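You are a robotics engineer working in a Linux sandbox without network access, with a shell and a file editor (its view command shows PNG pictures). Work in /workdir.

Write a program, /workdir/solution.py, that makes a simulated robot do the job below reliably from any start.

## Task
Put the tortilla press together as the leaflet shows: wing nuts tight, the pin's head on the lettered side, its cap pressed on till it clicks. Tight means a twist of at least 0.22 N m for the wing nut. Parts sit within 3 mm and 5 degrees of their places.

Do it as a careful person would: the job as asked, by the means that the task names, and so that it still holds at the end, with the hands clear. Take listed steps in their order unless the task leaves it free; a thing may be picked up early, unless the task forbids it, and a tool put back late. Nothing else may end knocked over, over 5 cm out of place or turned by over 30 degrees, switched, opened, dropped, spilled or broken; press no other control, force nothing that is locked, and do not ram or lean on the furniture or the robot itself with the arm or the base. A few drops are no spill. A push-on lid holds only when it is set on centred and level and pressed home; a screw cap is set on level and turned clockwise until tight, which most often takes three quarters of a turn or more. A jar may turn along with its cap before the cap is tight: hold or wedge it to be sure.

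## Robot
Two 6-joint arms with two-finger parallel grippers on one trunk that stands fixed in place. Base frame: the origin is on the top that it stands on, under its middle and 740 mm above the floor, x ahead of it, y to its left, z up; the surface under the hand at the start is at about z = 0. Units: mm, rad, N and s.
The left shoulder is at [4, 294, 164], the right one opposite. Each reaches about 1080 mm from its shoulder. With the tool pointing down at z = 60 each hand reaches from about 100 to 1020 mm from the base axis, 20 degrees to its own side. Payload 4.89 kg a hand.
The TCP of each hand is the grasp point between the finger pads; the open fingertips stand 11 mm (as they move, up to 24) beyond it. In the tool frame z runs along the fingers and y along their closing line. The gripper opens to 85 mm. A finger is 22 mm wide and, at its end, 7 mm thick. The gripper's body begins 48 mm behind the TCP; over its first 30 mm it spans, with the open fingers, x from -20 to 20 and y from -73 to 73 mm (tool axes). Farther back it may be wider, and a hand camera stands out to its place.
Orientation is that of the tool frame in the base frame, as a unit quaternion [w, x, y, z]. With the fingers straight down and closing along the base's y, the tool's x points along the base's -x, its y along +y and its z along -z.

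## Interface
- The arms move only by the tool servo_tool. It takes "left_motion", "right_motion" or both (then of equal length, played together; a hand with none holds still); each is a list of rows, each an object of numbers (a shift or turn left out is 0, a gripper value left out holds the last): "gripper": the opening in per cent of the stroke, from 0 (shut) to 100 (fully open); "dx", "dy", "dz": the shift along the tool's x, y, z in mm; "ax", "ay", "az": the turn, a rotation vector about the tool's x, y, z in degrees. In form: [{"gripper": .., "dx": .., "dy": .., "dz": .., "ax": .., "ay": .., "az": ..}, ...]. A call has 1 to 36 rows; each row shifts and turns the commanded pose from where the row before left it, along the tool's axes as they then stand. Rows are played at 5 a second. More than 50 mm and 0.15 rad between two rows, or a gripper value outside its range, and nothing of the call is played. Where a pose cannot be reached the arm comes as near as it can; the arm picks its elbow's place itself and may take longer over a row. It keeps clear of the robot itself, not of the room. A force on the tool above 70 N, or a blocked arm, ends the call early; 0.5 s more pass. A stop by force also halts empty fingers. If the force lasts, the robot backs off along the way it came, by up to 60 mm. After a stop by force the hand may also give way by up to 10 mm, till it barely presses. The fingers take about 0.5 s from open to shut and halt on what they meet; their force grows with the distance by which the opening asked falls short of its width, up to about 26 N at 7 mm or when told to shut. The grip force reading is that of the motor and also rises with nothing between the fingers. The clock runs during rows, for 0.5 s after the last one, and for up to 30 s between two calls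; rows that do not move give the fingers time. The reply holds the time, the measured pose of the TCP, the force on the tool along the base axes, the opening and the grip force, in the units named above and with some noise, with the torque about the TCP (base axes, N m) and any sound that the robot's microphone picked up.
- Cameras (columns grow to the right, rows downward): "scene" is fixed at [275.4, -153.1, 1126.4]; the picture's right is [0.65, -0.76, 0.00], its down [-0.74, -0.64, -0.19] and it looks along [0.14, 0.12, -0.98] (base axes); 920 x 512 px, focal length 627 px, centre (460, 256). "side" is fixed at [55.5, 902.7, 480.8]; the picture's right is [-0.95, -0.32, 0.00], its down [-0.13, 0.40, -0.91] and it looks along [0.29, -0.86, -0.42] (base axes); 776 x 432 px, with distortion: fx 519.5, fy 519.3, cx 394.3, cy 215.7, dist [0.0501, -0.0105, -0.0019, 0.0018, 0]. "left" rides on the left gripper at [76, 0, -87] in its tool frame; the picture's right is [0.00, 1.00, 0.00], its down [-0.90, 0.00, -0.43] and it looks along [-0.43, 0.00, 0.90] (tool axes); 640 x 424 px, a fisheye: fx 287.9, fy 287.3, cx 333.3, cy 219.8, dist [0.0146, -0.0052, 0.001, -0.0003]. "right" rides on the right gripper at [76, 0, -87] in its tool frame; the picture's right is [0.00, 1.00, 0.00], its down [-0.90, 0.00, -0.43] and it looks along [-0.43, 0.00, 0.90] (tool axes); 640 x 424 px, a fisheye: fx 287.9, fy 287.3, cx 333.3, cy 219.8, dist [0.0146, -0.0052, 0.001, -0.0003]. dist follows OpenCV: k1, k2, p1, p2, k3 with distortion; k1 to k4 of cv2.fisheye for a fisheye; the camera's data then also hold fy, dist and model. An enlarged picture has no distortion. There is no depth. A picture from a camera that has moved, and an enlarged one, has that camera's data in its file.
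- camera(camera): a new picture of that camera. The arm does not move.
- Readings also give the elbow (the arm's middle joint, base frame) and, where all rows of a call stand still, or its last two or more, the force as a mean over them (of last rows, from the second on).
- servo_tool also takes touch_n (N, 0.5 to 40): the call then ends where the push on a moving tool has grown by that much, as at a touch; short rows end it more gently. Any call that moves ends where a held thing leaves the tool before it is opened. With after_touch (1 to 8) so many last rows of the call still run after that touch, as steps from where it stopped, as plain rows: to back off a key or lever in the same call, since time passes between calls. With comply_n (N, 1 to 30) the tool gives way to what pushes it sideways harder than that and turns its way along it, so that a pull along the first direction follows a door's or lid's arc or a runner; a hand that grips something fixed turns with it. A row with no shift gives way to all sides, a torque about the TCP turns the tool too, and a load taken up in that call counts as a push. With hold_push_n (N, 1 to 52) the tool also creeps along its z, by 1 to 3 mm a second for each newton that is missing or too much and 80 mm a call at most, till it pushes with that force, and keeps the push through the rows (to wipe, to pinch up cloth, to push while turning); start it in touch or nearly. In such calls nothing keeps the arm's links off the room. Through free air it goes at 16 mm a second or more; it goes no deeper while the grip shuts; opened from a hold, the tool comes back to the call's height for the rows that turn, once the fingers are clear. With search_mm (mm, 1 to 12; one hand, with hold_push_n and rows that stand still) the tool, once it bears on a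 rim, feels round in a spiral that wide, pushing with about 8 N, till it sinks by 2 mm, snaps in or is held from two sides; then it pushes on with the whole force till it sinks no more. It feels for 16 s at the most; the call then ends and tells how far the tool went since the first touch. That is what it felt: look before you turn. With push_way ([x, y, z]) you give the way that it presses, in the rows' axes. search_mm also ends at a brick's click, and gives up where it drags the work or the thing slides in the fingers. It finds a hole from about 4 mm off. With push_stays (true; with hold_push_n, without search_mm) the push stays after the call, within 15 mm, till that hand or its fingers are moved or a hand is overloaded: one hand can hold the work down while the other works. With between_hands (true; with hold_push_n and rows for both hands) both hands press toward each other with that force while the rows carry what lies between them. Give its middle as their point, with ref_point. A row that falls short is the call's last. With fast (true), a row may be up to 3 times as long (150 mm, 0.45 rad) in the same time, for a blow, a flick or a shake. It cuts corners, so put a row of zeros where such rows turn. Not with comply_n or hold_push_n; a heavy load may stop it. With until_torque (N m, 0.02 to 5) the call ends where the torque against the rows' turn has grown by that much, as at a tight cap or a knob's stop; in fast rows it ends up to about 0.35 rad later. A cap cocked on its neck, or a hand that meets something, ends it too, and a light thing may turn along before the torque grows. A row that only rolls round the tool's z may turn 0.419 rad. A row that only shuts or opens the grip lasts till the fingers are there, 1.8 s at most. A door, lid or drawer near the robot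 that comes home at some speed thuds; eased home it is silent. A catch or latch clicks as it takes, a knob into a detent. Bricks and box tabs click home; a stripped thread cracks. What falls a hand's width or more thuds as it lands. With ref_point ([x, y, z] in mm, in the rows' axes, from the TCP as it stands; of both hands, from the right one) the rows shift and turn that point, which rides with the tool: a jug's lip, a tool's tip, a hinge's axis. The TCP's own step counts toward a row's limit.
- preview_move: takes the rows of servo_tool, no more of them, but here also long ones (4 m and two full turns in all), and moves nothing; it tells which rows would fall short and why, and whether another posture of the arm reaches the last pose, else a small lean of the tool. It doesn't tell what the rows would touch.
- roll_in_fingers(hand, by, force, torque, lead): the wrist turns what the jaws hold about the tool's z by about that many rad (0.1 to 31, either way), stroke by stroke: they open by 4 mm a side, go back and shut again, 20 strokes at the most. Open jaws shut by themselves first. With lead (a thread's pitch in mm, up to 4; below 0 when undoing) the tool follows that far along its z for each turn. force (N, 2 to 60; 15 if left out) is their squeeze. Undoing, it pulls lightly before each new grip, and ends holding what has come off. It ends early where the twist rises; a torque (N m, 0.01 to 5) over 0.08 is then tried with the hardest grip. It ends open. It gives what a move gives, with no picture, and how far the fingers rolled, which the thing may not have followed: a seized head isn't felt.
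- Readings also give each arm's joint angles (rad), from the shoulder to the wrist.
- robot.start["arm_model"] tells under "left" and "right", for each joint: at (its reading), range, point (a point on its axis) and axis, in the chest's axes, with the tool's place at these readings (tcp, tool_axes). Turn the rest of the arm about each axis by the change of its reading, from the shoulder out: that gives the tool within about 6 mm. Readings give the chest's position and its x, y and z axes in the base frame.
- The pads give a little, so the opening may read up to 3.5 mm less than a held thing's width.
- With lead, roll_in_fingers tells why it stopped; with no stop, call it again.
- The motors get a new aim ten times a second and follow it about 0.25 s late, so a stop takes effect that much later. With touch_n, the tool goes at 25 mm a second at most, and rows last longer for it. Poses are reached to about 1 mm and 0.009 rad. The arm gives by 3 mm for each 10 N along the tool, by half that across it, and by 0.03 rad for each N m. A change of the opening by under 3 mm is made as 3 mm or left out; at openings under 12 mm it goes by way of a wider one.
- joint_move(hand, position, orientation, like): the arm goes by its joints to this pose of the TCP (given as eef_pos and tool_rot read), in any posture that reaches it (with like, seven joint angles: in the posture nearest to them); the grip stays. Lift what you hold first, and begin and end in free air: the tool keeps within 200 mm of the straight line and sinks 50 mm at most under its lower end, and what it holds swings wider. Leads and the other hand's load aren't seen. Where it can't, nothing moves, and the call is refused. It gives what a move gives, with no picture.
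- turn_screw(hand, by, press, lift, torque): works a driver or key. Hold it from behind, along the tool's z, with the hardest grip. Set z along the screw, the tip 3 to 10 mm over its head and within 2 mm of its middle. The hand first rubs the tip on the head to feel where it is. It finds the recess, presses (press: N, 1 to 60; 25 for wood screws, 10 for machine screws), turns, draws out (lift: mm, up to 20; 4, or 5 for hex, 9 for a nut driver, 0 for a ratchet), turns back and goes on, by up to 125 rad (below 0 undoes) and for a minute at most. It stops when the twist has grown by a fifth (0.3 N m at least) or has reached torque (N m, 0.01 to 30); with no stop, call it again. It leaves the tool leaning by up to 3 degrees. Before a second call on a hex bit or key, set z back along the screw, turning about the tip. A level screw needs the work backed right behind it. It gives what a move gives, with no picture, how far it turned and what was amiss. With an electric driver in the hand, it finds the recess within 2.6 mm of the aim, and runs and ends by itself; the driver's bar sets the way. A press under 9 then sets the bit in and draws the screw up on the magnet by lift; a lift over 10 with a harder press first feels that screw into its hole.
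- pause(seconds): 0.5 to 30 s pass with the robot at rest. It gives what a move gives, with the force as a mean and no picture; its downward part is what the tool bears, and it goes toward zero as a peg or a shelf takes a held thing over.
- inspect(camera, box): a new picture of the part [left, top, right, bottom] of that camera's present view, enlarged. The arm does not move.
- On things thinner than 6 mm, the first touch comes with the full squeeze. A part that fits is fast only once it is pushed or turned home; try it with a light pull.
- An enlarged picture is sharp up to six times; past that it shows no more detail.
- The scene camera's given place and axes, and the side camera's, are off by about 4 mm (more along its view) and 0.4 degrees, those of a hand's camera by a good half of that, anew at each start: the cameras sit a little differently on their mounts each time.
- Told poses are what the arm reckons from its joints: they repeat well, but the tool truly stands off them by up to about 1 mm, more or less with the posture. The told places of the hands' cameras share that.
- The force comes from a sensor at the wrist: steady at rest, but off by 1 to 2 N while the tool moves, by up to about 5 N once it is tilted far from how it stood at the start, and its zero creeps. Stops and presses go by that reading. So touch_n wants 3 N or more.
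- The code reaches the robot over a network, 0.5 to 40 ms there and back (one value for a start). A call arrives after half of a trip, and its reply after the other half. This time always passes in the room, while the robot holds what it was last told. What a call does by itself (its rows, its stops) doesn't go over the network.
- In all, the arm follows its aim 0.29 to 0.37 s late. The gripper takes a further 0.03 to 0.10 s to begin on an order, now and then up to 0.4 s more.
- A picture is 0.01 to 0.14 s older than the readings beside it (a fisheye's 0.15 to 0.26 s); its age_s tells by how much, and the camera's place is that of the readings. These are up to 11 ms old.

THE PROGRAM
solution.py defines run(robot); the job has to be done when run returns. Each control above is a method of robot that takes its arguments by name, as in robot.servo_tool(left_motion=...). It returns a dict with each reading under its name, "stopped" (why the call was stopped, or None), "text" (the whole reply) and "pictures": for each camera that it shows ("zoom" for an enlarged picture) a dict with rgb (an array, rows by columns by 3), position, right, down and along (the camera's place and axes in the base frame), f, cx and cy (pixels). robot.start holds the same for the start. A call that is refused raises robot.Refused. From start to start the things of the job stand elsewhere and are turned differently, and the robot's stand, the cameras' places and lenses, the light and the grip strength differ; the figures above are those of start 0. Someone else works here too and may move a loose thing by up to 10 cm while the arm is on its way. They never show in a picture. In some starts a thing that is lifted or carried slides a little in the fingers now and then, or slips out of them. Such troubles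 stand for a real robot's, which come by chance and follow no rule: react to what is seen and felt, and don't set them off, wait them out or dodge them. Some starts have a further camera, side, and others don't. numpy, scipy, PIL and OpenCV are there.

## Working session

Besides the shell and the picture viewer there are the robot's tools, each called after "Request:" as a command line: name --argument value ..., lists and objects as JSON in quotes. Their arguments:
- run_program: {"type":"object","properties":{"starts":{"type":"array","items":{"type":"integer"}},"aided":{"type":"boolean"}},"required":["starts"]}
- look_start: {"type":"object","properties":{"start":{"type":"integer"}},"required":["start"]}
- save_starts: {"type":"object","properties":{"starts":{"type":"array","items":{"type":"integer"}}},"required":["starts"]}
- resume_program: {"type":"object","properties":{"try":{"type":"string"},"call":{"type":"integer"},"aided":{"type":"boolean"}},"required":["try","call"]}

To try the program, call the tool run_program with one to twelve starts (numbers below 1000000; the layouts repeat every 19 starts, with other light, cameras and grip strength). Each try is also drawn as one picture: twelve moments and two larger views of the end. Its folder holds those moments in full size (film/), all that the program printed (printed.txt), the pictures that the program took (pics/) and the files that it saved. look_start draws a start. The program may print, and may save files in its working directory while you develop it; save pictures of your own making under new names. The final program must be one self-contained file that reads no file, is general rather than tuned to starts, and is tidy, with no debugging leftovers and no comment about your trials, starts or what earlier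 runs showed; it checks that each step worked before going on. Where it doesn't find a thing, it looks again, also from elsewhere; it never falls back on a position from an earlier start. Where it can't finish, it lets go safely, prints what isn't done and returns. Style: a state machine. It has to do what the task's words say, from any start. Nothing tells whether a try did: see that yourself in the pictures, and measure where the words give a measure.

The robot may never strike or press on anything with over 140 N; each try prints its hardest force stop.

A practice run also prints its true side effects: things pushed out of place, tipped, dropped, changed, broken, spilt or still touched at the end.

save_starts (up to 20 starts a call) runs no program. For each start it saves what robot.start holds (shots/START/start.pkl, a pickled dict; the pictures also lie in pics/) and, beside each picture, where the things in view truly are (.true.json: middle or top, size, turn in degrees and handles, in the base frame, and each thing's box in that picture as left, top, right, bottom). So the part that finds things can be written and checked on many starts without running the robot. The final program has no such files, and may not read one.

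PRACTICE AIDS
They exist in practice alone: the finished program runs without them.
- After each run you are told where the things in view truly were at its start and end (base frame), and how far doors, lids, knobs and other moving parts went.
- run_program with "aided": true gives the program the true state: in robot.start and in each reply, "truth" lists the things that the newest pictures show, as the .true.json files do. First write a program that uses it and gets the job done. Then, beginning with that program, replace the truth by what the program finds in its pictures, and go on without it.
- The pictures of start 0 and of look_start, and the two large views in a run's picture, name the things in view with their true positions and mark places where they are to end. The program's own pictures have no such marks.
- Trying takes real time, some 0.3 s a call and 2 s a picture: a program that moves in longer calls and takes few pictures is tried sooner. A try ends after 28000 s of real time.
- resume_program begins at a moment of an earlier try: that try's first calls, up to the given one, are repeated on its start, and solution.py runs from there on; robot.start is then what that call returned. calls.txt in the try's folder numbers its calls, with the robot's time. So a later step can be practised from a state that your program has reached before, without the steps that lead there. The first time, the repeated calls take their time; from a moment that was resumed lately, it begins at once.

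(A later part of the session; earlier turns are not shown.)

```bash
cd /workdir && cat src/e_room.py src/f_arm.py
```

```text
# ---------------------------------------------------------------- the room

TABLE_WIDTH = 1200.0
MAST = np.array([[0, 0, 20, 0, 0, 60, 75], [0, 0, 60, -20, 0, 1000, 20]], float)


class Trouble(Exception):
    """A step did not go as it should."""


class Mishap(Trouble):
    """A thing has been moved or has slipped, through no fault of the plan."""


class Thing:
    """Something on the table, with its pose as last seen or carried."""

    def __init__(self, kind, pose):
        self.kind, self.shape, self.pose, self.examined = kind, SHAPES[kind], pose, False
        self.berth = 12.0 if kind == "leaflet" else 0.0

    @property
    def middle(self):
        return carry(self.pose, self.shape.centre)

    def distance(self, balls):
        return self.shape.distance(carry(inverse(self.pose), balls[:, :3]), balls[:, 3] + self.berth / 2)


class Room:
    """The table with its things, and the walls ahead and to the right with their shelf and sill."""

    def __init__(self):
        self.things = []
        self.front, self.right = np.inf, -np.inf

    def all(self, kind):
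        return [thing for thing in self.things if thing.kind == kind]

    def first(self, kind):
        return next(iter(self.all(kind)), None)

    def wall_distance(self, balls):
        x, y, z, radius = balls.T
        shelf = np.maximum(self.front - 235 - x, 770 - z)
        sill = np.max([y - self.right - 60, x - self.front + 600, 320 - z], 0)
        return float((np.min([self.front - x, y - self.right, shelf, sill], 0) - radius).min())

    def thing_distance(self, balls, ignore=()):
        return min([float((balls[:, 2] - balls[:, 3]).min())]
                   + [thing.distance(balls) for thing in self.things if thing not in ignore])

    def hand_distance(self, tool, width, ignore=()):
        """The least gap between the hand, finely modelled, and the table or a thing on it."""
        fingers, points = jaws(round(width))
        world = carry(tool, points)
        least = float(world[:, 2].min())
        for thing in self.things:
            if thing not in ignore and np.linalg.norm(thing.middle - tool[:3, 3]) < thing.shape.radius + 170:
                near = thing.shape.distance(carry(inverse(thing.pose), world), thing.berth)
                if near < 12:
                    near = min(near, fingers.distance(carry(inverse(tool) @ thing.pose, thing.shape.skin)))
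                least = min(least, near)
        return least

    def hides(self, points, eye, skip=None):
        """Whether a tall thing stands between the eye and any of the points."""
        return any(thing.shape.hides(carry(inverse(thing.pose), points), carry(inverse(thing.pose), eye), 0).any()
                   for thing in self.things if thing is not skip and thing.kind in ("base", "plate", "lever", "leaflet"))

    def height(self, point, ignore=()):
        """The top of whatever flat thing lies under the point."""
        tops = [0.0]
        for thing in self.things:
            if thing.kind in FLATS and thing not in ignore:
                top = thing.pose[2, 3] + FLATS[thing.kind]
                if thing.shape.solids[0].depth(carry(inverse(thing.pose), [point[0], point[1], top - 4])) < 0:
                    tops.append(top)
        return max(tops)


# ---------------------------------------------------------------- moving an arm

DOWN = turn(Y, 180)
ROW_LIMIT = 36
FREE_STRIDE, NEAR_STRIDE, ROW_TURN = 46.0, 14.0, 8.2
THING_MARGIN, WALL_MARGIN, OWN_MARGIN, PARTNER_MARGIN = 14.0, 4.0, 21.0, 25.0


def upright(position, yaw=0.0, pitch=0.0):
    """A tool pose with the fingers down; at yaw 0 the camera is on the robot's side."""
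    return frame(position, (turn(Z, yaw) @ DOWN @ turn(Y, pitch))[:3, :3])


def between(start, end, stride=NEAR_STRIDE, swing=ROW_TURN):
    """Evenly spaced poses along the straight way from start, up to and with the end."""
    distance, degrees = gap(start, end)
    count = max(1, int(np.ceil(max(distance / stride, degrees / swing))))
    step = untwist(inverse(start) @ end)
    return [start @ twist(step * (k + 1) / count) for k in range(count)]


def rows_through(start, poses):
    rows = []
    for pose in poses:
        step = untwist(inverse(start) @ pose)
        rows.append(dict(zip(("dx", "dy", "dz", "ax", "ay", "az"), np.r_[step[:3], np.degrees(step[3:])].tolist())))
        start = pose
    return rows


def effort(one, two):
    """Roughly the seconds that the way between two sets of joint angles takes."""
    return float(np.linalg.norm((np.asarray(one) - two) * (2.6, 2.2, 1.8, 1.4, 1.4, 1.3)))


def carry_balls(pose, balls):
    return np.column_stack([carry(pose, balls[:, :3]), balls[:, 3]])


class Arm:
    """One arm: its readings, what it holds, and moves that keep clear of the room."""

    def __init__(self, robot, name, room):
        self.robot, self.name, self.room = robot, name, room
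        self.linkage = Linkage(robot.start["arm_model"][name], np.array(robot.start["chest position"]))
        self.partner, self.load, self.hold, self.held_width = None, None, None, 0.0
        self.mount, self.idle_force = CAMERA_MOUNT, np.zeros(3)
        self.note(robot.start)

    def note(self, reply):
        w, x, y, z = reply[f"{self.name}_tool_rot"]
        self.pose = frame(reply[f"{self.name}_eef_pos"], Rotation.from_quat([x, y, z, w]).as_matrix())
        self.joints = np.delete(reply[f"{self.name}_joint angles"], 2)
        self.width = float(np.clip(reply[f"{self.name}_width"], 0, STROKE))
        self.force = np.array(reply.get(f"{self.name}_mean force", reply[f"{self.name}_wrist_force"]))
        self.torque = np.array(reply[f"{self.name}_wrist_torque"])
        if self.load:
            self.load.pose = self.pose @ self.hold

    def tare(self):
        """Keep what the wrist reads while the hand touches nothing."""
        self.idle_force = self.force

    # The room that a posture leaves

    def hand(self, tool, width=None):
        """Balls round the hand and what it holds."""
        balls = hand_balls(round(self.width if width is None else width))
        if self.load:
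            balls = np.vstack([balls, carry_balls(self.hold, self.load.shape.balls)])
        return carry_balls(tool, balls)

    def body(self, joints=None):
        """Capsules round the whole arm."""
        capsules, tool = self.linkage.capsules(self.joints if joints is None else joints)
        hand = self.hand(tool)
        return np.vstack([capsules, np.column_stack([hand[:, :3], hand[:, :3] + 0.01, hand[:, 3]])])

    def clearance(self, postures, others=None, with_hand=True, width=None):
        """The least room, beyond the margins, at these joint angles. Others are the partner's capsules."""
        others = np.vstack([MAST, self.partner.body() if others is None else others])
        links, hands, own = [], [], np.inf
        for joints in postures:
            capsules, tool = self.linkage.capsules(joints)
            hand = self.hand(tool, width)
            own = min(own, separation(np.vstack([beads(capsules[5:]), hand]), capsules[:3]),
                      separation(hand, capsules[4:6]) + 12)
            links.append(beads(capsules[2:]))
            hands.append(hand)
        whole = np.vstack(links + hands)
        return min(own - OWN_MARGIN, separation(whole, others) - PARTNER_MARGIN,
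                   self.room.wall_distance(whole) - WALL_MARGIN,
                   self.room.thing_distance(whole if with_hand else np.vstack(links), [self.load]) - THING_MARGIN)

    def reaches(self, pose, others=None, with_hand=True, width=None):
        """The joint angles for a pose that leaves room enough, else None."""
        joints = self.linkage.solve(pose)
        if joints is not None and self.clearance([joints], others, with_hand, width) >= 0:
            return joints
        return None

    def overhead(self, pose, others=None, width=None):
        """The lowest pose straight over this one from which the arm may swing freely."""
        return next((above for above in (moved(pose, rise * Z) for rise in range(0, 241, 20))
                     if self.reaches(above, others, width=width) is not None), None)

    # Finding a way

    def postures_between(self, start, end, fineness):
        count = max(1, int(np.ceil(effort(start, end) * fineness)))
        return [start + (end - start) * (k + 1) / count for k in range(count)]

    def waypoints(self, ends):
        """Postures to try on a way: over its ends, beside them, then all over the room."""
        for offset in [rise * Z for rise in (70, 150, 260)] + [(*aside, 10) for aside in circle(110, sides=6)]:
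            for joints in ends:
                yield moved(self.linkage.chain(joints)[-1], offset)
        chance = np.random.default_rng(0)
        for _ in range(300):
            yield upright(chance.uniform((230, -450, 170), (560, 450, 460)), chance.uniform(-180, 180))

    def route(self, start, goal):
        """The corners of a short free way through joint space, or None."""
        least = min(0.0, self.clearance([start]) - 1)
        nodes, free = [start, goal], {}
        spare = (joints for joints in map(self.reaches, self.waypoints([start, goal])) if joints is not None)
        for extra in (0, 6, 15, 15, 25):
            nodes += islice(spare, extra)
            costs = np.array([[effort(a, b) + 0.3 for b in nodes] for a in nodes])
            while True:
                for (a, b), clear in free.items():
                    costs[a, b] = costs[b, a] = costs[a, b] * clear
                before = dijkstra(costs, indices=1, return_predecessors=True)[1]
                if before[0] < 0:
                    break
                way = [0]
                while way[-1] != 1:
                    way.append(before[way[-1]])
                for a, b in zip(way, way[1:]):
                    if (a, b) not in free:
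                        steps = self.postures_between(nodes[a], nodes[b], 14)
                        free[a, b] = self.clearance(steps[::-5]) >= least and self.clearance(steps) >= least
                    if not free[a, b]:
                        break
                else:
                    return [nodes[k] for k in way]
        return None

    def sweep(self, corners):
        """Tool poses, a row apart, along a way through joint space."""
        poses = [self.linkage.chain(corners[0])[-1]]
        for start, end in zip(corners, corners[1:]):
            fine = [self.linkage.chain(joints)[-1] for joints in self.postures_between(start, end, 30)]
            for pose, after in zip(fine, fine[1:]):
                distance, degrees = gap(poses[-1], after)
                if distance > FREE_STRIDE or degrees > ROW_TURN:
                    poses.append(pose)
            poses.append(fine[-1])
        return poses[1:]

    def way_between(self, start, joints, goal):
        """Tool poses that rise out of the clutter, swing over and sink to the goal; None where there is no way."""
        leave, enter = self.overhead(start), self.overhead(goal)
        leave, joints = (start, joints) if leave is None else (leave, self.linkage.solve(leave))
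        corners = None if enter is None else self.route(joints, self.linkage.solve(enter))
        if corners is None:
            return None
        poses = between(start, leave, 25) if gap(start, leave)[0] > 1 else []
        poses += self.sweep(corners)[:-1] + [enter]
        return poses + (between(enter, goal, 25) if gap(enter, goal)[0] > 1 else [])

    # Moving

    def call(self, rows, partner_rows=None, **options):
        if partner_rows:
            options[f"{self.partner.name}_motion"] = partner_rows
        reply = self.robot.servo_tool(**{f"{self.name}_motion": rows}, **options)
        for arm in (self, self.partner):
            arm.note(reply)
        if self.load and self.width < min(1.0, self.held_width - 0.8):
            lost, self.load = self.load, None
            self.room.things.remove(lost)
            raise Mishap(f"the {lost.kind} slipped out of the fingers")
        return reply

    def follow(self, poses):
        """Go through poses that lie a row apart."""
        steps = [step for start, end in zip([self.pose] + poses, poses) for step in between(start, end, 49.5, 8.5)]
        rows = rows_through(self.pose, steps) + [{}] * 3
        for first in range(0, len(rows), ROW_LIMIT):
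            reply = self.call(rows[first:first + ROW_LIMIT])
            if reply["stopped"]:
                raise Trouble(f"the {self.name} arm was stopped: {reply['stopped']}")
        if gap(self.pose, poses[-1])[0] > 9:
            raise Trouble(f"the {self.name} arm fell short")

    def glide(self, pose, stride=NEAR_STRIDE):
        self.follow(between(self.pose, pose, stride))

    def feel(self, offset, force, stride=1.5):
        """Shift by the offset, but stop at a touch of this force. Tells whether there was one."""
        rows = rows_through(self.pose, between(self.pose, moved(self.pose, offset), stride)) + [{}]
        return any(self.call(rows[first:first + ROW_LIMIT], touch_n=force)["stopped"]
                   for first in range(0, len(rows), ROW_LIMIT))

    def settle(self, pose, spot, way, tolerance=0.35):
        """Bring a spot of the tool closely in line with where the pose has it, coming along the way.

        The joints stick on small steps, so each correction backs off first.
        """
        self.glide(pose)
        for _ in range(6):
            miss = carry(pose, spot) - carry(self.pose, spot)
            across = miss - (miss @ way) * way
            if np.linalg.norm(across) < tolerance:
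                return
            aim = moved(self.pose, 0.75 * miss)
            aside = moved(aim, -3 * unit(across) - 5 * way)
            self.follow([aside, aside, moved(aim, -4 * way), aim])

    def travel(self, goal):
        poses = self.way_between(self.pose, self.joints, goal)
        if poses is None:
            raise Trouble(f"no free way for the {self.name} arm")
        self.follow(poses)

    def open(self, width=STROKE):
        if abs(width - self.width) > 2.5:
            self.call([{"gripper": 100 * min(width, STROKE) / STROKE}, {}])

    def shut(self):
        self.call([{"gripper": 0}, {}, {}])

    # Taking pictures

    def eye(self, tool=None):
        return (self.pose if tool is None else tool) @ self.mount

    def picture(self, box):
        picture = self.robot.inspect(camera=self.name, box=[int(edge) for edge in box])["pictures"]["zoom"]
        own, other = (arm.linkage.capsules(arm.joints)[0] for arm in (self, self.partner))
        view = View(picture, self.eye(), [(None, jaws(round(self.width))[0], self.pose)],
                    np.vstack([MAST, own[:4], other]))
        view.mind(self.room.things)
        return view

    def zoom(self, point, size):
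        """An enlarged picture of what lies within the size (mm) round the point."""
        lens = self.robot.start["pictures"][self.name]
        sight = carry(inverse(self.eye()), point)
        limits = np.array(lens["rgb"].shape[1::-1])
        half = np.clip(lens["f"] * np.arctan(size / 2 / np.linalg.norm(sight)), 54, 150)
        middle = np.clip(fisheye_pixels(lens, sight), half, limits - half)
        return self.picture(np.r_[middle - half, middle + half])
```

```bash
cd /workdir && cat src/b_shapes.py src/i_grip.py
```

```text
# ---------------------------------------------------------------- the parts (mm)

SIDES = (1, -1)
BASE_TOP = 24.0
STUD_X, STUD_Y, STUD_TOP = 134.0, 56.0, 60.0
AXLE_X = 110.0
PIVOT_X, PIVOT_Z = -128.0, 92.0
POST_HALF = 31.0
BAR_X = -104.5
BLOCK_HOLE = 13.0
BLOCK_TOP = BASE_TOP + 24.0
PIN_HEAD, PIN_LENGTH = 16.0, 91.0
CAP_HEIGHT = 16.5
BOARD_TOP = 10.0


def span(side, near, far):
    return sorted((side * near, side * far))


def stud_solid(side):
    return lathe([(3, BASE_TOP), (3, STUD_TOP - 1.2), (2, STUD_TOP)], 2, (STUD_X, side * STUD_Y))


def base_shape(whole=True):
    """Origin under the middle, x toward the studs, the lettering on the -y side; or its forked post alone."""
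    cheek = [(-148, BASE_TOP), (-110, BASE_TOP), (-110, 104), (-118, 112), (-140, 112), (-148, 104)]
    post = [box((-148, -110), (-13, 13), (BASE_TOP, 80)), box((-148, -140.5), (-13, 13), (80, 92))]
    post += [prism(cheek, 1, *span(side, 13, POST_HALF)) for side in SIDES]
    holes = [rim(4.7, 1, side * level, side * facing, (PIVOT_X, PIVOT_Z))
             for side in SIDES for level, facing in ((POST_HALF, 1), (13, -1))]
    if not whole:
        return Shape(post, holes)
    return Shape([slab((-150, 150), (-95, 95), (0, BASE_TOP), 2.7), *post, *map(stud_solid, SIDES)], holes, 2.0)


def plate_shape():
    """Origin under the middle of the axle, x from the bar toward the axle."""
    return Shape([slab((-210, -25), (-90, 90), (0, 18), 2.0),
                  box((BAR_X - 12, BAR_X + 12), (-70, 70), (18, 56)),
                  prism([(-28, 0)] + arc((0, 9), 9, -90, 90, 11) + [(-28, 18)], 1, -40, 40),
                  lathe([(4, -66), (4, 66)], 1, (0, 9))], spacing=2.0)


def block_shape():
    """Origin in the middle, x toward the hole, the notch below."""
    return Shape([box((-26, 26), (-12, 12), (1.5, 11.8)), box((-26, -15.75), (-12, 12), (-11.8, 1.5)),
                  box((-6.25, 26), (-12, 12), (-11.8, 1.5))],
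                 [rim(3.7, 2, side * 11.8, side, (BLOCK_HOLE, 0)) for side in SIDES])


def washer_shape():
    return Shape([lathe([(10, -1), (10, 1)])], [rim(3.5, 2, side, side) for side in SIDES], 0.7)


def nut_shape():
    """Origin under the hub, the wings along x."""
    wing = np.array([(5.6, 1.2), (12, 3.1), (18, 11.3), (18, 17.3), (15.1, 20), (10.4, 19.3), (5.5, 8.8)])
    return Shape([lathe([(7, 0), (7, 8.4), (6.45, 9)])] + [prism(wing * (side, 1), 1, -1.8, 1.8) for side in SIDES],
                 [rim(3.8, 2, 9, 1), rim(3.8, 2, 0, -1)], 0.7)


def lever_shape():
    """Origin in the hole, x toward the handle."""
    return Shape([prism([(250, -12), (250, 12)] + arc((0, 0), 12, 90, 270, 13), 1, -11, 11)],
                 [rim(4.6, 1, side * 11, side) for side in SIDES], 1.5)


def pin_shape():
    """Origin on the head's outer face, z toward the tip."""
    return Shape([lathe([(8, 0), (11, 3), (11, PIN_HEAD - 2), (9.2, PIN_HEAD)]),
                  lathe([(4, PIN_HEAD), (4, PIN_LENGTH - 2.8), (2.2, PIN_LENGTH)])], spacing=0.8)


def cap_shape():
    """Origin in the mouth, z toward the closed end."""
    return Shape([lathe([(10, 0), (10, CAP_HEIGHT - 3), (7, CAP_HEIGHT)])], [rim(5.5, 2, 0, -1)], 0.7)


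def fittings_board_shape():
    """The board with two ridges for the washers and two cradles for the pin."""
    solids = [slab((-110, 110), (-120, 120), (0, BOARD_TOP), 1.5)]
    solids += [box((x - 4, x + 4), (0, 40), (BOARD_TOP, 18)) for x in (-60, 0)]
    for y in (-6, 29):
        solids += [box((50, 80), (y - 4, y + 4), (BOARD_TOP, 17))]
        solids += [box(np.add(65, span(side, 4.6, 9.8)), (y - 4, y + 4), (17, 22)) for side in SIDES]
    return Shape(solids, spacing=2.0)


SHAPES = {
    "base": base_shape(), "plate": plate_shape(), "block": block_shape(), "washer": washer_shape(),
    "nut": nut_shape(), "lever": lever_shape(), "pin": pin_shape(), "cap": cap_shape(),
    "fittings board": fittings_board_shape(),
    "plate board": Shape([slab((-145, 145), (-140, 140), (0, BOARD_TOP), 1.5)], spacing=3.0),
    "leaflet": Shape([prism([(0, 0), (193, 0), (193, 265)], 1, -210, 210)], spacing=4.0),
    "unseen": Shape([box((300, 900), (-800, 800), (0, 220))], spacing=50.0),
}
POST = base_shape(whole=False)
STUDS = {side: Shape([stud_solid(side)], spacing=0.5) for side in SIDES}
FLATS = {"base": BASE_TOP, "plate": 18.0, "fittings board": BOARD_TOP, "plate board": BOARD_TOP}


# ---------------------------------------------------------------- the gripper, in the tool frame

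STROKE = 85.0
CAMERA_MOUNT = frame((76, 0, -87), np.array([[0, 1, 0], [-0.9025, 0, -0.4307], [-0.4307, 0, 0.9025]]).T)


def fingertip(width):
    """How far the fingertips stand beyond the TCP at this opening."""
    return float(np.sqrt(57.15 ** 2 - (width / 2 - 5.6) ** 2)) - 32.7


def finger_pads(width):
    half, tip = width / 2, fingertip(width)
    pad = [(-11, tip - 37.4), (11, tip - 37.4)] + arc((6, tip - 5), 5, 0, 90, 5) + arc((-6, tip - 5), 5, 90, 180, 5)
    return [prism(pad, 1, *span(side, half + 0.15, half + 6.8)) for side in SIDES]


def finger_links(width):
    half, tip = width / 2, fingertip(width)
    wide = 65 + 0.2 * half
    link = np.array([(half, tip - 38), (half + 26, tip - 40), (half + 33, tip - 46), (wide, -60 - 0.6 * half),
                     (wide, -75 - 0.5 * half), (38, -100), (0, -100), (0, -48)])
    return ([box((-7.5, 7.5), span(side, half + 6.8, half + 14), (tip - 40, tip - 6.5)) for side in SIDES]
            + [prism(link * (side, 1), 0, -18, 18) for side in SIDES])


HOUSING = Shape([lathe([(38, -142), (38, -100)]), box((36, 101), (-20, 20), (-120, -83)),
                 box((-56, -30), (-18, 18), (-122, -84))], spacing=3.0)


@lru_cache(maxsize=None)
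def jaws(width):
    """The fingers at a whole number of mm, and points all over the hand."""
    fingers = Shape(finger_pads(width) + finger_links(width), spacing=3.0)
    tips = Shape(finger_pads(width), spacing=0.7).skin
    return fingers, np.vstack([tips[tips[:, 2] > fingertip(width) - 16], fingers.points, HOUSING.skin])


@lru_cache(maxsize=None)
def hand_balls(width):
    """Balls that cover the hand: rows of a middle and a radius."""
    half, tip = width / 2, fingertip(width)
    balls = [(0, 0, -121, 44), (0, 0, -72, 30), (54, 0, -101, 31), (84, 0, -101, 32), (-43, 0, -103, 29)]
    for side in SIDES:
        balls += [(0, side * (half + 5), tip - 8, 13.5), (0, side * (half + 6), tip - 27, 16),
                  (0, side * (half + 17), tip - 52, 26), (0, side * (40 + 0.3 * half), -66 - 0.55 * half, 32)]
    return np.array(balls, float)


# ---------------------------------------------------------------- choosing a grip

ANY_TILT = range(-180, 180, 15)
STEEPEST = 66.0
LIFT = 45.0
# The turns that leave a part as it is.
TWINS = {"plate": [frame()], "block": [frame()], "nut": spins(Z, 180), "lever": spins(X, 180),
         "washer": spins(Z, 15) + [turn(X, 180) @ spin for spin in spins(Z, 15)],
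         "pin": spins(Z, 15), "cap": spins(Z, 15)}


class Grip:
    """A way to hold a part: the tool's pose in the part's frame, and the point between the pads."""

    def __init__(self, tool, point, width, cost):
        self.tool, self.point, self.width, self.cost = tool, np.array(point, float), width, cost


def pinches(point, camera, approach, width, pads, tilts=(0,), best_tilt=0, cost=0.0, flip_cost=0.0):
    """Grips about a point, tilted about the closing line. Pads are (aside, how far the tips reach beyond it)."""
    square = frame(point, np.column_stack([camera, np.cross(approach, camera), approach]))
    return [Grip(square @ turn(Z, flip) @ turn(Y, tilt) @ shift(aside, 0, reach - fingertip(width)), point, width,
                 cost + flip_cost * bool(flip) + abs(tilt - best_tilt) / 25 + 0.7 * rank)
            for flip in (0, 180) for tilt in tilts for rank, (aside, reach) in enumerate(pads)]


GRIPS = {
    "plate": pinches((BAR_X, 0, 40), Y, -Z, 24, [(0, 15)]),
    "block": (pinches((BLOCK_HOLE, 0, 0), X, -Z, 24, [(0, 6), (0, 1)], ANY_TILT, flip_cost=0.5)
              + pinches((0, 0, 0), Y, -Z, 52, [(0, 5), (0, 1), (4, 2), (-4, 2)], ANY_TILT, cost=2)),
    "washer": pinches((0, 0, 0), X, -Z, 20, [(0, 2.6), (0, 0.6)], flip_cost=0.1),
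    "nut": (pinches((0, 0, 5), X, -Z, 14, [(0, 2), (4, 2), (-4, 2)], ANY_TILT)
            + pinches((0, 0, 14.3), Y, -Z, 36, [(0, 7), (0, 4), (0, 2), (6, 4), (-6, 4), (7, 3), (-7, 3)], ANY_TILT, cost=1)
            + pinches((0, 0, 14), X, -Z, 4, [(0, 3.5)], cost=2)),
    "lever": [grip for x, cost in ((65, 0), (100, 3), (140, 4), (180, 6))
              for grip in pinches((x, 0, 0), -X, -Z, 22, [(0, 6), (0, 2)], range(-45, 46, 15), cost=cost, flip_cost=2)],
    "pin": pinches((0, 0, 8), Z, X, 22, [(-4, 4), (-6, 3), (-6, 0.5), (0, 5)], range(-45, 46, 15), 45, flip_cost=3),
    "cap": pinches((0, 0, 8), X, -Z, 20, [(3, 4), (0, 4), (-3, 4), (6, 4), (-6, 4), (5, 2), (-5, 2), (0, 1.5)],
                   range(0, 181, 15), 60, flip_cost=0.1) + pinches((0, 0, 8), X, -Z, 20, [(-3, 4), (-6, 4), (-5, 2)],
                                                                   range(-165, 0, 15), -60, cost=1),
}


def levelled(kind, pose):
    """A round part's pose, spun so that its y lies level."""
    across = carry(inverse(frame(rotation=pose[:3, :3])), np.cross(Z, pose[:3, 2]))
    return pose @ turn(Z, heading(across) - 90) if len(TWINS[kind]) > 2 else pose


def approach_way(tool):
    """The steepest way down that keeps a thing between the open fingers."""
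    return unit(tool[2, 1] * tool[:3, 1] - Z)


def awkwardness(arm, tool):
    """How little a tool pose is liked, for its lean and the posture that it takes."""
    if -tool[2, 2] < np.cos(np.radians(STEEPEST)) or (joints := arm.linkage.solve(tool)) is None:
        return np.inf
    reach = np.linalg.norm(tool[:2, 3] - arm.linkage.foot[:2])
    return ((angle(tool[:3, 2], -Z) / 40) ** 2 + 3 * abs(tool[2, 1]) + abs(reach - 450) / 250
            + (joints[5] / 2.6) ** 4 + (np.cos(joints[4]) / 0.75) ** 4)


def leeway(arm, tools, opening, ignore=(), others=None):
    """The hand's least gap to anything at these poses; below zero where the arm cannot pass through them."""
    postures = [arm.reaches(tool, others, with_hand=False, width=opening) for tool in tools]
    if any(joints is None for joints in postures) or np.abs(np.diff(postures, axis=0)).max(initial=0) > 1.2:
        return -1.0
    return min(arm.room.hand_distance(tool, opening, ignore) for tool in tools)


def tightness(room_left):
    return 4 / (min(room_left, 6) + 0.3) if room_left > 0.25 else np.inf


class Stance:
    """Where a hand takes or sets a part, and how wide it opens there."""

    def __init__(self, cost, part, tool, opening):
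        self.cost, self.part, self.tool, self.opening = cost, part, tool, opening


def least_cost(arm, grip, poses):
    return min((awkwardness(arm, pose @ grip.tool) for pose in poses), default=np.inf) + tightness(np.inf)


def best_stance(arm, grip, poses, rate, limit):
    """The best stance with this grip on a part at any of the poses, if one costs less than the limit.

    Rate gives the further cost and the opening for a tool pose.
    """
    rated = [(awkwardness(arm, pose @ grip.tool), pose) for pose in poses]
    best = None
    for cost, pose in sorted(rated, key=lambda entry: entry[0]):
        if cost + tightness(np.inf) >= limit:
            break
        extra, opening = rate(arm, grip, pose @ grip.tool)
        if cost + extra < limit:
            limit = cost + extra
            best = Stance(limit, pose, pose @ grip.tool, opening)
    return best


def rate_taking(arm, grip, tool):
    path = [moved(tool, -back * approach_way(tool)) for back in (0, 10, 22, LIFT)]
    if arm.overhead(path[-1], width=grip.width + 14) is None:
        return np.inf, 0
    return min((cost + tightness(leeway(arm, path, grip.width + more)), grip.width + more)
               for more, cost in ((14, 0), (7, 1), (4, 3)))


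def lies_of(thing):
    return [levelled(thing.kind, thing.pose) @ twin for twin in TWINS[thing.kind]]


class Plan:
    """How a part gets from where it lies to a pose: which arm, with which grip."""

    def __init__(self, arm, grip, take, put):
        self.arm, self.grip, self.take, self.put = arm, grip, take, put

    def passable(self, thing):
        """Whether the arm has a free way between the two stances with the thing in its fingers."""
        arm, lifted = self.arm, moved(self.take.tool, -LIFT * approach_way(self.take.tool))
        arm.load, arm.hold = thing, inverse(self.grip.tool)
        poses = arm.way_between(lifted, arm.linkage.solve(lifted), self.put.tool)
        arm.load = None
        return poses is not None


def plan_move(thing, holds, lies, rate_lying, goals, rate_goal):
    """The best plan that takes the thing from one of the lies to one of the goals, or None.

    The holds to choose from are pairs of an arm and a grip.
    """
    options = []
    for arm, grip in holds:
        taking = least_cost(arm, grip, lies)
        if taking < np.inf:
            putting = least_cost(arm, grip, goals)
            options.append((grip.cost + taking + putting, putting, arm, grip))
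    best, limit = None, 60.0
    for floor, putting_floor, arm, grip in sorted(options, key=lambda option: option[0]):
        if floor >= limit:
            break
        take = best_stance(arm, grip, lies, rate_lying, limit - grip.cost - putting_floor)
        put = take and best_stance(arm, grip, goals, rate_goal, limit - grip.cost - take.cost)
        if put and Plan(arm, grip, take, put).passable(thing):
            best, limit = Plan(arm, grip, take, put), grip.cost + take.cost + put.cost - 0.2
    return best


# ---------------------------------------------------------------- setting a part down to take it anew

# The rolls at which a part may be let go of, the handiest first; it rights itself from a slight one.
# An unhandy roll comes with the one that the part is to be brought to next.
RESTS = {"plate": {0: None}, "lever": {0: None}, "washer": {0: None}, "pin": {95.5: None},
         "block": {0: None, 15: None, -15: None, 90: 15, -90: -15}, "nut": {0: None, 20: None, 114: 20},
         "cap": {0: None, 90: None}}


def free_spots(arms, thing):
    """A few level places for the thing, with room about them and in easy reach."""
    room = arms[0].room
    standing = np.vstack([carry(other.pose, other.shape.skin[other.shape.skin[:, 2] > BOARD_TOP + 1]
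                                if other.kind in BOARDS else other.shape.skin)
                          for other in room.things if other is not thing])[:, :2]
    spots = []
    for x, y in product(range(170, 601, 25), range(-475, 476, 25)):
        around = min(np.linalg.norm(standing - (x, y), axis=1).min(),
                     room.wall_distance(np.array([[x, y, 30, 120]]))) - thing.shape.radius
        reach = min(np.linalg.norm(arm.linkage.foot[:2] - (x, y)) for arm in arms)
        if around > 15:
            way = np.linalg.norm(thing.middle[:2] - (x, y))
            spots.append((abs(reach - 450) / 3 + way / 12 - min(around, 70), x, y))
    chosen = []
    for _, x, y in sorted(spots):
        if len(chosen) < 4 and all(np.linalg.norm(other[:2] - (x, y)) > 70 for other in chosen):
            heights = [room.height(point, [thing]) for point in circle(thing.shape.radius + 6, (x, y), 8)]
            if np.ptp(heights) < 1 and heights[0] < BASE_TOP - 5:
                chosen.append(np.array([x, y, heights[0]]))
    return chosen


def resting_poses(thing, spots, roll):
    lie = levelled(thing.kind, turn(X, roll)) @ shift(*-thing.shape.centre)
    lie = moved(lie, -Z * carry(lie, thing.shape.corners)[:, 2].min())
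    return [frame(spot) @ spin @ lie @ twin for spot in spots for spin in spins(Z, 30)
            for twin in TWINS[thing.kind] if len(TWINS[thing.kind]) < 3 or abs(twin[0, 0]) > 0.99]


def rate_resting(thing):
    def rate(arm, grip, tool):
        path = [moved(tool, rise * Z) for rise in (0, 20, 45)]
        return tightness(leeway(arm, path, grip.width + 8, [thing])), grip.width + 8
    return rate


def plan_rest(arms, holds, thing):
    """The best plan to set the thing down on a free spot, in the handiest way that it can be."""
    spots, rate = free_spots(arms, thing), rate_resting(thing)
    for roll, then in RESTS[thing.kind].items():
        goals = resting_poses(thing, spots, roll)
        if then is not None:
            onward = plan_move(thing, holds, goals, rate, resting_poses(thing, spots, then), rate)
            goals = [onward.take.part] if onward else []
        plan = plan_move(thing, holds, lies_of(thing), rate_taking, goals, rate)
        if plan:
            return plan
    return None
```

```bash
cd /workdir && cat src/j_places.py src/k_skills.py
```

```text
# ---------------------------------------------------------------- the places in the press

# For each part, in mm along its way in: the stretch over which it may meet the press, how far before that it
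# hovers to be lined up, and how far short of its place the hand may stay.
ENTRIES = {"plate": (5, 6, 2.2), "block": (36, 24, 2.2), "washer": (12, 24, 4.5), "nut": (10, 24, 8),
           "lever": (32, 24, 2.2), "pin": (75, 8, 2.2), "cap": (12, 8, 6)}
STROKE_TURN, STROKE_OPENING = 180.0, 46.0


class Place:
    """Where a part goes and the way it comes in, in the base's frame.

    Its key point (in its own frame) has to line up with the landmark, a piece of the base seen at the sight points.
    """

    def __init__(self, name, kind, pose, way, key, landmark, sights):
        self.name, self.kind, self.pose, self.way = name, kind, pose, way
        self.key, self.landmark, self.sights = np.array(key, float), landmark, np.array(sights, float)
        self.entry, self.hover, self.slack = ENTRIES[kind]
        self.twins = spins(Z, 15) if kind == "nut" else TWINS[kind]
        self.thing = None


def press_places():
    """The places in the leaflet's order."""
    tips = {side: (STUD_X, side * STUD_Y, STUD_TOP) for side in SIDES}
    names = {1: "plain", -1: "lettered"}
    places = [Place("top plate", "plate", shift(AXLE_X, 0, BASE_TOP), -Z, (0, 0, 9),
                    Shape([stud_solid(side) for side in SIDES], spacing=0.5), list(tips.values()))]
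    for kind, title, x, z, key in (("block", "bearing block", STUD_X - BLOCK_HOLE, BASE_TOP + 12, (BLOCK_HOLE, 0, -12)),
                                   ("washer", "washer", STUD_X, BLOCK_TOP + 1, (0, 0, 0)),
                                   ("nut", "wing nut", STUD_X, BLOCK_TOP + 2, (0, 0, 0))):
        places += [Place(f"{title} on the {names[side]} side", kind, shift(x, side * STUD_Y, z), -Z, key,
                         STUDS[side], [tips[side]]) for side in SIDES]
    pivot, lying = shift(PIVOT_X, 0, PIVOT_Z), turn(X, -90)
    return places + [
        Place("lever", "lever", pivot, -Z, (0, 0, 0), POST, [(PIVOT_X, 0, 112)]),
        Place("lever pin", "pin", pivot @ lying @ shift(z=-POST_HALF - PIN_HEAD), Y, (0, 0, PIN_LENGTH), POST,
              [(PIVOT_X, -POST_HALF - 7, PIVOT_Z + 5)]),
        Place("pin cap", "cap", pivot @ lying @ shift(z=POST_HALF + 1), -Y, (0, 0, 0), POST,
              [(PIVOT_X, POST_HALF + 7, PIVOT_Z + 5)])]


def placing_path(place, tool, way):
    """The tool poses that putting a part in its place passes through, the last one first."""
    if place.kind == "washer":
        tool = moved(tool, -3 * way)
    path = [moved(tool, -back * way) for back in (0, place.entry / 2, place.entry + 3, place.entry + place.hover)]
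    if place.kind == "nut":
        return [moved(tool, 3 * Z) @ turn(Z, degrees) for degrees in np.linspace(STROKE_TURN + 10, 20, 6)] + path[1:]
    return [moved(tool, 25 * Z)] + path if abs(way[2]) < 0.5 else path


def backing_tools(head):
    """Poses in which shut fingers bear on the pin's head, whose face has this pose."""
    tools = []
    for spin, flip, tilt in product(spins(Z, 20), SIDES, (0, 20, 40, 60)):
        lean = np.radians(tilt)
        corner = np.array([6 * flip, 0, fingertip(0) - (5 if tilt else 9)])
        contact = corner + 5 * np.array([flip * np.cos(lean), 0, np.sin(lean)])
        square = frame(rotation=np.column_stack([flip * Z, -flip * Y, X]))
        tools.append(head @ spin @ square @ turn(Y, flip * tilt) @ shift(*-contact))
    return tools


def backing(arm, pin, partner_tools):
    """The handiest pose for backing the pin while the other hand is at those poses, with its cost."""
    head = levelled("pin", pin.pose)
    others = np.vstack([arm.partner.body(arm.partner.linkage.solve(tool)) for tool in partner_tools])
    for cost, tool in sorted(((awkwardness(arm, tool), tool) for tool in backing_tools(head)),
                             key=lambda option: option[0])[:24]:
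        path = [moved(tool, back * head[:3, 2]) for back in (6, 0, -12)]
        if (cost < np.inf and leeway(arm, path, 0, [pin], others) > 1.5
                and arm.overhead(path[-1], others, 0) is not None):
            return cost, tool
    return np.inf, None


def rate_placing(place, room, thing):
    way = room.first("base").pose[:3, :3] @ place.way

    def rate(arm, grip, tool):
        path = placing_path(place, tool, way)
        openings = ((STROKE_OPENING, 0),) if place.kind == "nut" else ((grip.width + 9, 0), (grip.width + 4, 1))
        if arm.overhead(path[-1], width=grip.width) is None:
            return np.inf, 0
        cost, opening = min((extra + tightness(leeway(arm, path, opening, [thing])), opening)
                            for opening, extra in openings)
        if place.kind == "cap" and cost < np.inf:
            cost += backing(arm.partner, room.first("pin"), [moved(tool, 5 * way), path[-1]])[0]
        return cost, opening
    return rate


def fit_for_placing(kind, grip):
    """A nut has to be held square to be turned."""
    return kind != "nut" or (grip.tool[2, 2] < -0.99 and np.linalg.norm(inverse(grip.tool)[:2, 3]) < 3.8)


# ---------------------------------------------------------------- looking closely

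# Where to look at a part, as points in its frame and the size round them.
DETAILS = {"plate": [((0, 52, 9), 70), ((0, -52, 9), 70), ((BAR_X, 0, 30), 170)],
           "lever": [((10, 0, 0), 80), ((70, 0, 0), 110)], "pin": [((0, 0, 15), 60), ((0, 0, 70), 70)]}


def details(thing):
    whole = [(thing.shape.centre, 2 * thing.shape.radius + 24)]
    return [(carry(thing.pose, point), size) for point, size in DETAILS.get(thing.kind, whole)]


def best_fit(thing, starts, views, reach, spread):
    """The best fit of the thing near any of the start poses: (support, pose)."""
    fits = []
    for start in starts:
        for pose in (start, slide(thing.shape, [start], views, reach, thing)[0]):
            pose = fit_small(thing.kind, pose, views, (3, 2, 1.2, 0.7), thing, spread)
            fits.append((support(thing.shape, pose, views, thing, 0.6), pose))
    return max(fits, key=lambda fit: fit[0])


def examine(arm, thing):
    """Look closely at how a loose thing lies. Gives the share of its edges that the pictures bear out."""
    if thing.kind == "plate":
        views = look_twice(arm, thing.middle, 270, thing=thing)
        share, pose = best_fit(thing, [thing.pose], views, (10, 10, 10), (4, 4, 4, 2, 2, 3))
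    elif thing.kind == "lever":
        aslant = Z + 0.7 * thing.pose[:3, 1] * np.sign(thing.pose[0, 1])
        views = [look(arm, carry(thing.pose, (x, 0, 12)), 110, way, thing=thing)
                 for x, way in ((20, Z), (20, aslant), (218, aslant), (218, Z))]
        middle = shift(*thing.shape.centre)
        starts = [thing.pose @ middle @ spin @ turn(X, roll) @ inverse(middle)
                  for spin in spins(Z, 180) for roll in (0, 8, -8)]
        share, pose = best_fit(thing, starts, views, (8, 8, 10), (4, 4, 4, 6, 6, 3))
    else:
        views = look_twice(arm, thing.middle, 2 * thing.shape.radius + 40, thing=thing)
        fits = [identify(thing.kind, lies, views, thing.middle, (13, 13, 8), 0.9, thing)[0] for lies in LIES[thing.kind]]
        share, pose = max(fits, key=lambda fit: fit[0])
    if share > SURE[thing.kind]:
        thing.pose, thing.examined = pose, True
        for board in arm.room.things:
            if board.kind in BOARDS and thing.shape.radius < 30:
                board.pose = refine([(board.shape, view) for view in views], board.pose, frame(thing.middle),
                                    (0.3, 0.3, 0.1, 0.01, 0.01, 0.05), (3, 2, 1.2), board)
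    return share


def confirm(arm, thing):
    """From just above, see that the thing still lies where it was, and sharpen its pose."""
    views = [arm.zoom(point, size + 10) for point, size in details(thing)]
    share, pose = best_fit(thing, [thing.pose], views, (4, 4, 0), (3, 3, 0.1, 0.2, 0.2, 3))
    if share < SURE[thing.kind] - 0.1:
        raise Mishap(f"the {thing.kind} is no longer where it was seen")
    thing.pose = pose


def measure_hold(arm, grip):
    """See how the load sits between the fingers, where it may have slid or swung."""
    load = arm.load
    views = [arm.zoom(point, size) for point, size in details(load)]
    sights, pinch = [(load.shape, view) for view in views], shift(*carry(inverse(grip.tool), grip.point))
    pivot, round_sided = arm.pose @ pinch, load.kind in ("washer", "nut", "cap")

    def fit(start, spread):
        pose = refine(sights, start, pivot, spread, (3, 2, 1.2, 0.7, 0.5), load, load.pose)
        return support(load.shape, pose, views, load, 0.5), pose

    share, pose = fit(load.pose, (2, 0.2, 0.25, 0.5, 1, 1))
    if share < SURE[load.kind] + 0.1:
        starts = [pivot @ turn(Y, swing) @ shift(aside, 0, out) @ turn(X, roll) @ inverse(pivot) @ load.pose
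                  for swing in (0, 4, -4, 10, -10, 20, -20, 35, -35) for aside in (0, 4, -4) for out in (0, 4)
                  for roll in ((0, 10, -10) if round_sided else (0,))]
        starts.sort(key=lambda start: -support(load.shape, start, views, load, 1.5))
        spread = (3, 0.3, 3, 8, 12, 8) if round_sided else (4, 0.3, 4, 1, 12, 2)
        looser = max((fit(start, spread) for start in starts[:10]), key=lambda entry: entry[0])
        share, pose = looser if looser[0] > share + 0.06 else (share, pose)
    if share < SURE[load.kind] - 0.2 or abs(arm.width - arm.held_width) > 3:
        raise Mishap(f"the {load.kind} does not sit in the fingers as it should")
    arm.hold, load.pose = inverse(arm.pose) @ pose, pose


def locate_base(base, place, views):
    """The base's pose, most closely at the landmark of this place; None where that does not show."""
    pivot = base.pose @ shift(*place.sights.mean(0))
    rough = slide(base.shape, [base.pose], views, (9, 9, 2), base)[0]
    rough = refine([(base.shape, view) for view in views], rough, pivot, (3, 3, 1, 0.01, 0.01, 0.5), (3, 2, 1.2), base)
    spread = (1, 1, 1, 0.01, 0.01, 0.5 if len(place.sights) > 1 else 0.01)
    fits = []
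    for start in (base.pose, rough):
        pose = slide(place.landmark, [start], views, (2.4, 2.4, 2.4), base, 0.3)[0]
        pose = refine([(place.landmark, view) for view in views], pose, pivot, spread, (0.8, 0.5, 0.4), base)
        fits.append((support(place.landmark, pose, views, base, 0.35), pose))
    share, pose = max(fits, key=lambda fit: fit[0])
    return pose if share > 0.45 else None


def misplacement(place, base, pose):
    """By how many mm and degrees a part at this pose is off its place."""
    target, centre = base.pose @ place.pose, SHAPES[place.kind].centre
    distance = max(np.linalg.norm(carry(target, point) - carry(pose, point)) for point in (centre, (0, 0, 0)))
    if len(place.twins) > 2:
        return distance, min(angle(pose[:3, 2], (target @ twin)[:3, 2]) for twin in place.twins)
    return distance, min(gap(pose, target @ twin)[1] for twin in place.twins)


# ---------------------------------------------------------------- taking and letting go

def shortfall(arm, goal, way):
    return float((goal[:3, 3] - arm.pose[:3, 3]) @ way)


def lower(arm, goal, way, force=5.0, beyond=0.0):
    """Go along the way to the goal, or till a touch. Gives the mm by which the hand stayed short."""
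    touched = arm.feel(way * (shortfall(arm, goal, way) + beyond), force)
    short = shortfall(arm, goal, way)
    if touched:
        arm.glide(moved(arm.pose, -0.5 * way))
    return short


def feel_round(arm, goal, way):
    """With the load on a rim, feel for the hole and push it in. Gives the mm by which the hand stayed short."""
    arm.call([{}, {}], hold_push_n=9, search_mm=3, push_way=(way @ arm.pose[:3, :3]).tolist())
    astray = np.linalg.norm(np.cross(goal[:3, 3] - arm.pose[:3, 3], way))
    return shortfall(arm, goal, way) if astray < 4.5 and abs(arm.width - arm.held_width) < 1.5 else np.inf


def take(arm, thing, grip, stance):
    """Grip the thing and lift it."""
    spin = inverse(thing.pose) @ stance.part
    way = approach_way(stance.tool)
    arm.open(max(stance.opening, 44))
    arm.travel(moved(stance.tool, -LIFT * way))
    confirm(arm, thing)
    stance.part = thing.pose @ spin
    tool = stance.part @ grip.tool
    arm.open(stance.opening)
    arm.settle(moved(tool, -22 * way), (0, 0, 15), way, 0.6)
    grazing = thing.kind == "washer" and arm.room.hand_distance(tool, grip.width, [thing]) < 1
    if lower(arm, tool, way, *((3.5, 3.0) if grazing else ())) > 2.5:
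        raise Trouble(f"the fingers met something on their way to the {thing.kind}")
    arm.shut()
    if not max(grip.width - 4.5, 0.8) < arm.width < grip.width + 3:
        raise Trouble(f"the fingers did not close on the {thing.kind}")
    astray = twist(untwist(inverse(arm.pose) @ tool) * (1, 0, 1, 0, 1, 0))
    arm.load, arm.hold, arm.held_width = thing, astray @ inverse(grip.tool), arm.width
    arm.follow(between(arm.pose, moved(arm.pose, -10 * way), 3) + [moved(arm.pose, -back * way) for back in (20, 32, LIFT)])
    measure_hold(arm, grip)


def release(arm, opening=0.0):
    """Open the fingers and draw the hand away."""
    way = approach_way(arm.pose)
    arm.load = None
    arm.open(max(opening, arm.width + 6))
    arm.follow([moved(arm.pose, -back * way) for back in (4, 10, 20, 32, LIFT)])


def set_down(arm, stance):
    """Put the load down where the stance has it, however it now sits in the fingers."""
    thing = arm.load
    tool = moved(stance.tool, carry(stance.part, thing.shape.centre) - carry(stance.tool @ arm.hold, thing.shape.centre))
    if max(gap(arm.pose, moved(tool, 25 * Z)) / np.array([30, 5])) < 1:
        arm.glide(moved(tool, 25 * Z))
    else:
        arm.travel(moved(tool, 25 * Z))
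    lower(arm, tool, -Z, 3.5, 2.0)
    release(arm, stance.opening)
    thing.examined = False


# ---------------------------------------------------------------- fastening

NUT_TORQUE = 0.33
HUB_GRIP_HEIGHT = 29.5
PITCH = 1.0
CAP_FORCE = 32.0
GIVE = 0.22


def start_thread(arm):
    """Give the nut on the stud's tip half a turn. Tells whether the thread then holds it against a light pull."""
    down = -arm.pose[2, :3]
    row = dict(zip(("ax", "ay", "az"), (down * STROKE_TURN / 24).tolist()))
    reply = arm.call([row] * 24 + [{}] * 2, hold_push_n=3, push_way=down.tolist(), until_torque=0.2,
                     ref_point=arm.hold[:3, 3].tolist())
    pushing = arm.force[2]
    arm.glide(moved(arm.pose, 3.4 * Z), 1.2)
    holds = pushing - arm.force[2] > 5
    print("thread", pushing, arm.force, reply["stopped"])
    arm.glide(moved(arm.pose, -2.2 * Z))
    return holds and not reply["stopped"]


def regrip_nut(arm, point, back):
    """Let go of the nut, roll back by so many degrees, and grip it across its hub with the TCP at the point.

    Gives the twist that the wrist reads with nothing in the fingers.
    """
    count = int(back // 23) + 1
    arm.call([{"gripper": 100 * STROKE_OPENING / STROKE}, {}] + [{"az": -back / count}] * count + [{}] * 2)
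    idle, square = arm.torque[2], upright(point, heading(-arm.pose[:3, 0]))
    distance, degrees = gap(arm.pose, square)
    rows = rows_through(arm.pose, between(arm.pose, square)) + [{}] * 2 if distance > 0.8 or degrees > 1 else []
    arm.call(rows + [{"gripper": 0}, {}])
    if arm.width < 0.8:
        raise Trouble("the wing nut has come off the stud")
    return idle


def screw_down(arm, seat):
    """Turn the started nut, stroke by stroke, and its last degrees in small steps. Tells whether it got tight
    on its seat.
    """
    nut, arm.load = arm.load, None
    back = (heading(nut.pose[:3, 0]) - heading(-arm.pose[:3, 0]) - 10) % 180 + 10
    height, left, snug = nut.pose[2, 3] - seat[2], 0.0, False
    for _ in range(60):
        if left < 3:
            idle = regrip_nut(arm, seat + (max(height, 0) + HUB_GRIP_HEIGHT) * Z, back)
            left, back = left + back, STROKE_TURN
        before, count = heading(arm.pose[:3, 0]), int(left // 15) + 1
        if snug:
            reply = arm.call([{"az": 4}, {}, {}])
        else:
            reply = arm.call([{"az": left / count}] * count + [{}], until_torque=0.1)
        turned = (before - heading(arm.pose[:3, 0]) + 30) % 360 - 30
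        left, height = left - turned, height - PITCH * turned / 360
        print("stroke", snug, round(left), round(height, 1), arm.pose[:3, 3] - seat, arm.force, round(arm.torque[2] - idle, 2), arm.width)
        if snug and arm.torque[2] - idle > NUT_TORQUE:
            return abs(height) < 2.5
        snug = bool(reply["stopped"]) or arm.torque[2] - idle > 0.08
    return False


def press_together(arm, goal, way):
    """Push the held cap along the way while the other hand pushes back as hard. Tells whether it clicked."""
    hands, ways = (arm, arm.partner), (way, -way)

    def push_with(force):
        steps = [np.clip(GIVE * (force - push), -8, 2) for push in pushes]
        rows = [rows_through(hand.pose, [moved(hand.pose, step * along)]) + [{}] * 3
                for hand, step, along in zip(hands, steps, ways)]
        heard = str(arm.call(*rows).get("heard"))
        return "snap" in heard or "click" in heard

    clicked = False
    for _ in range(40):
        pushes = [(hand.idle_force - hand.force) @ along for hand, along in zip(hands, ways)]
        print("press", np.array(pushes), shortfall(arm, goal, way), arm.partner.pose[:3, 3] @ way)
        if clicked or min(pushes) > CAP_FORCE or shortfall(arm, goal, way) < -7:
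            break
        clicked = push_with(max(min(pushes), 0) + 4.5)
    push_with(0)
    return clicked
```

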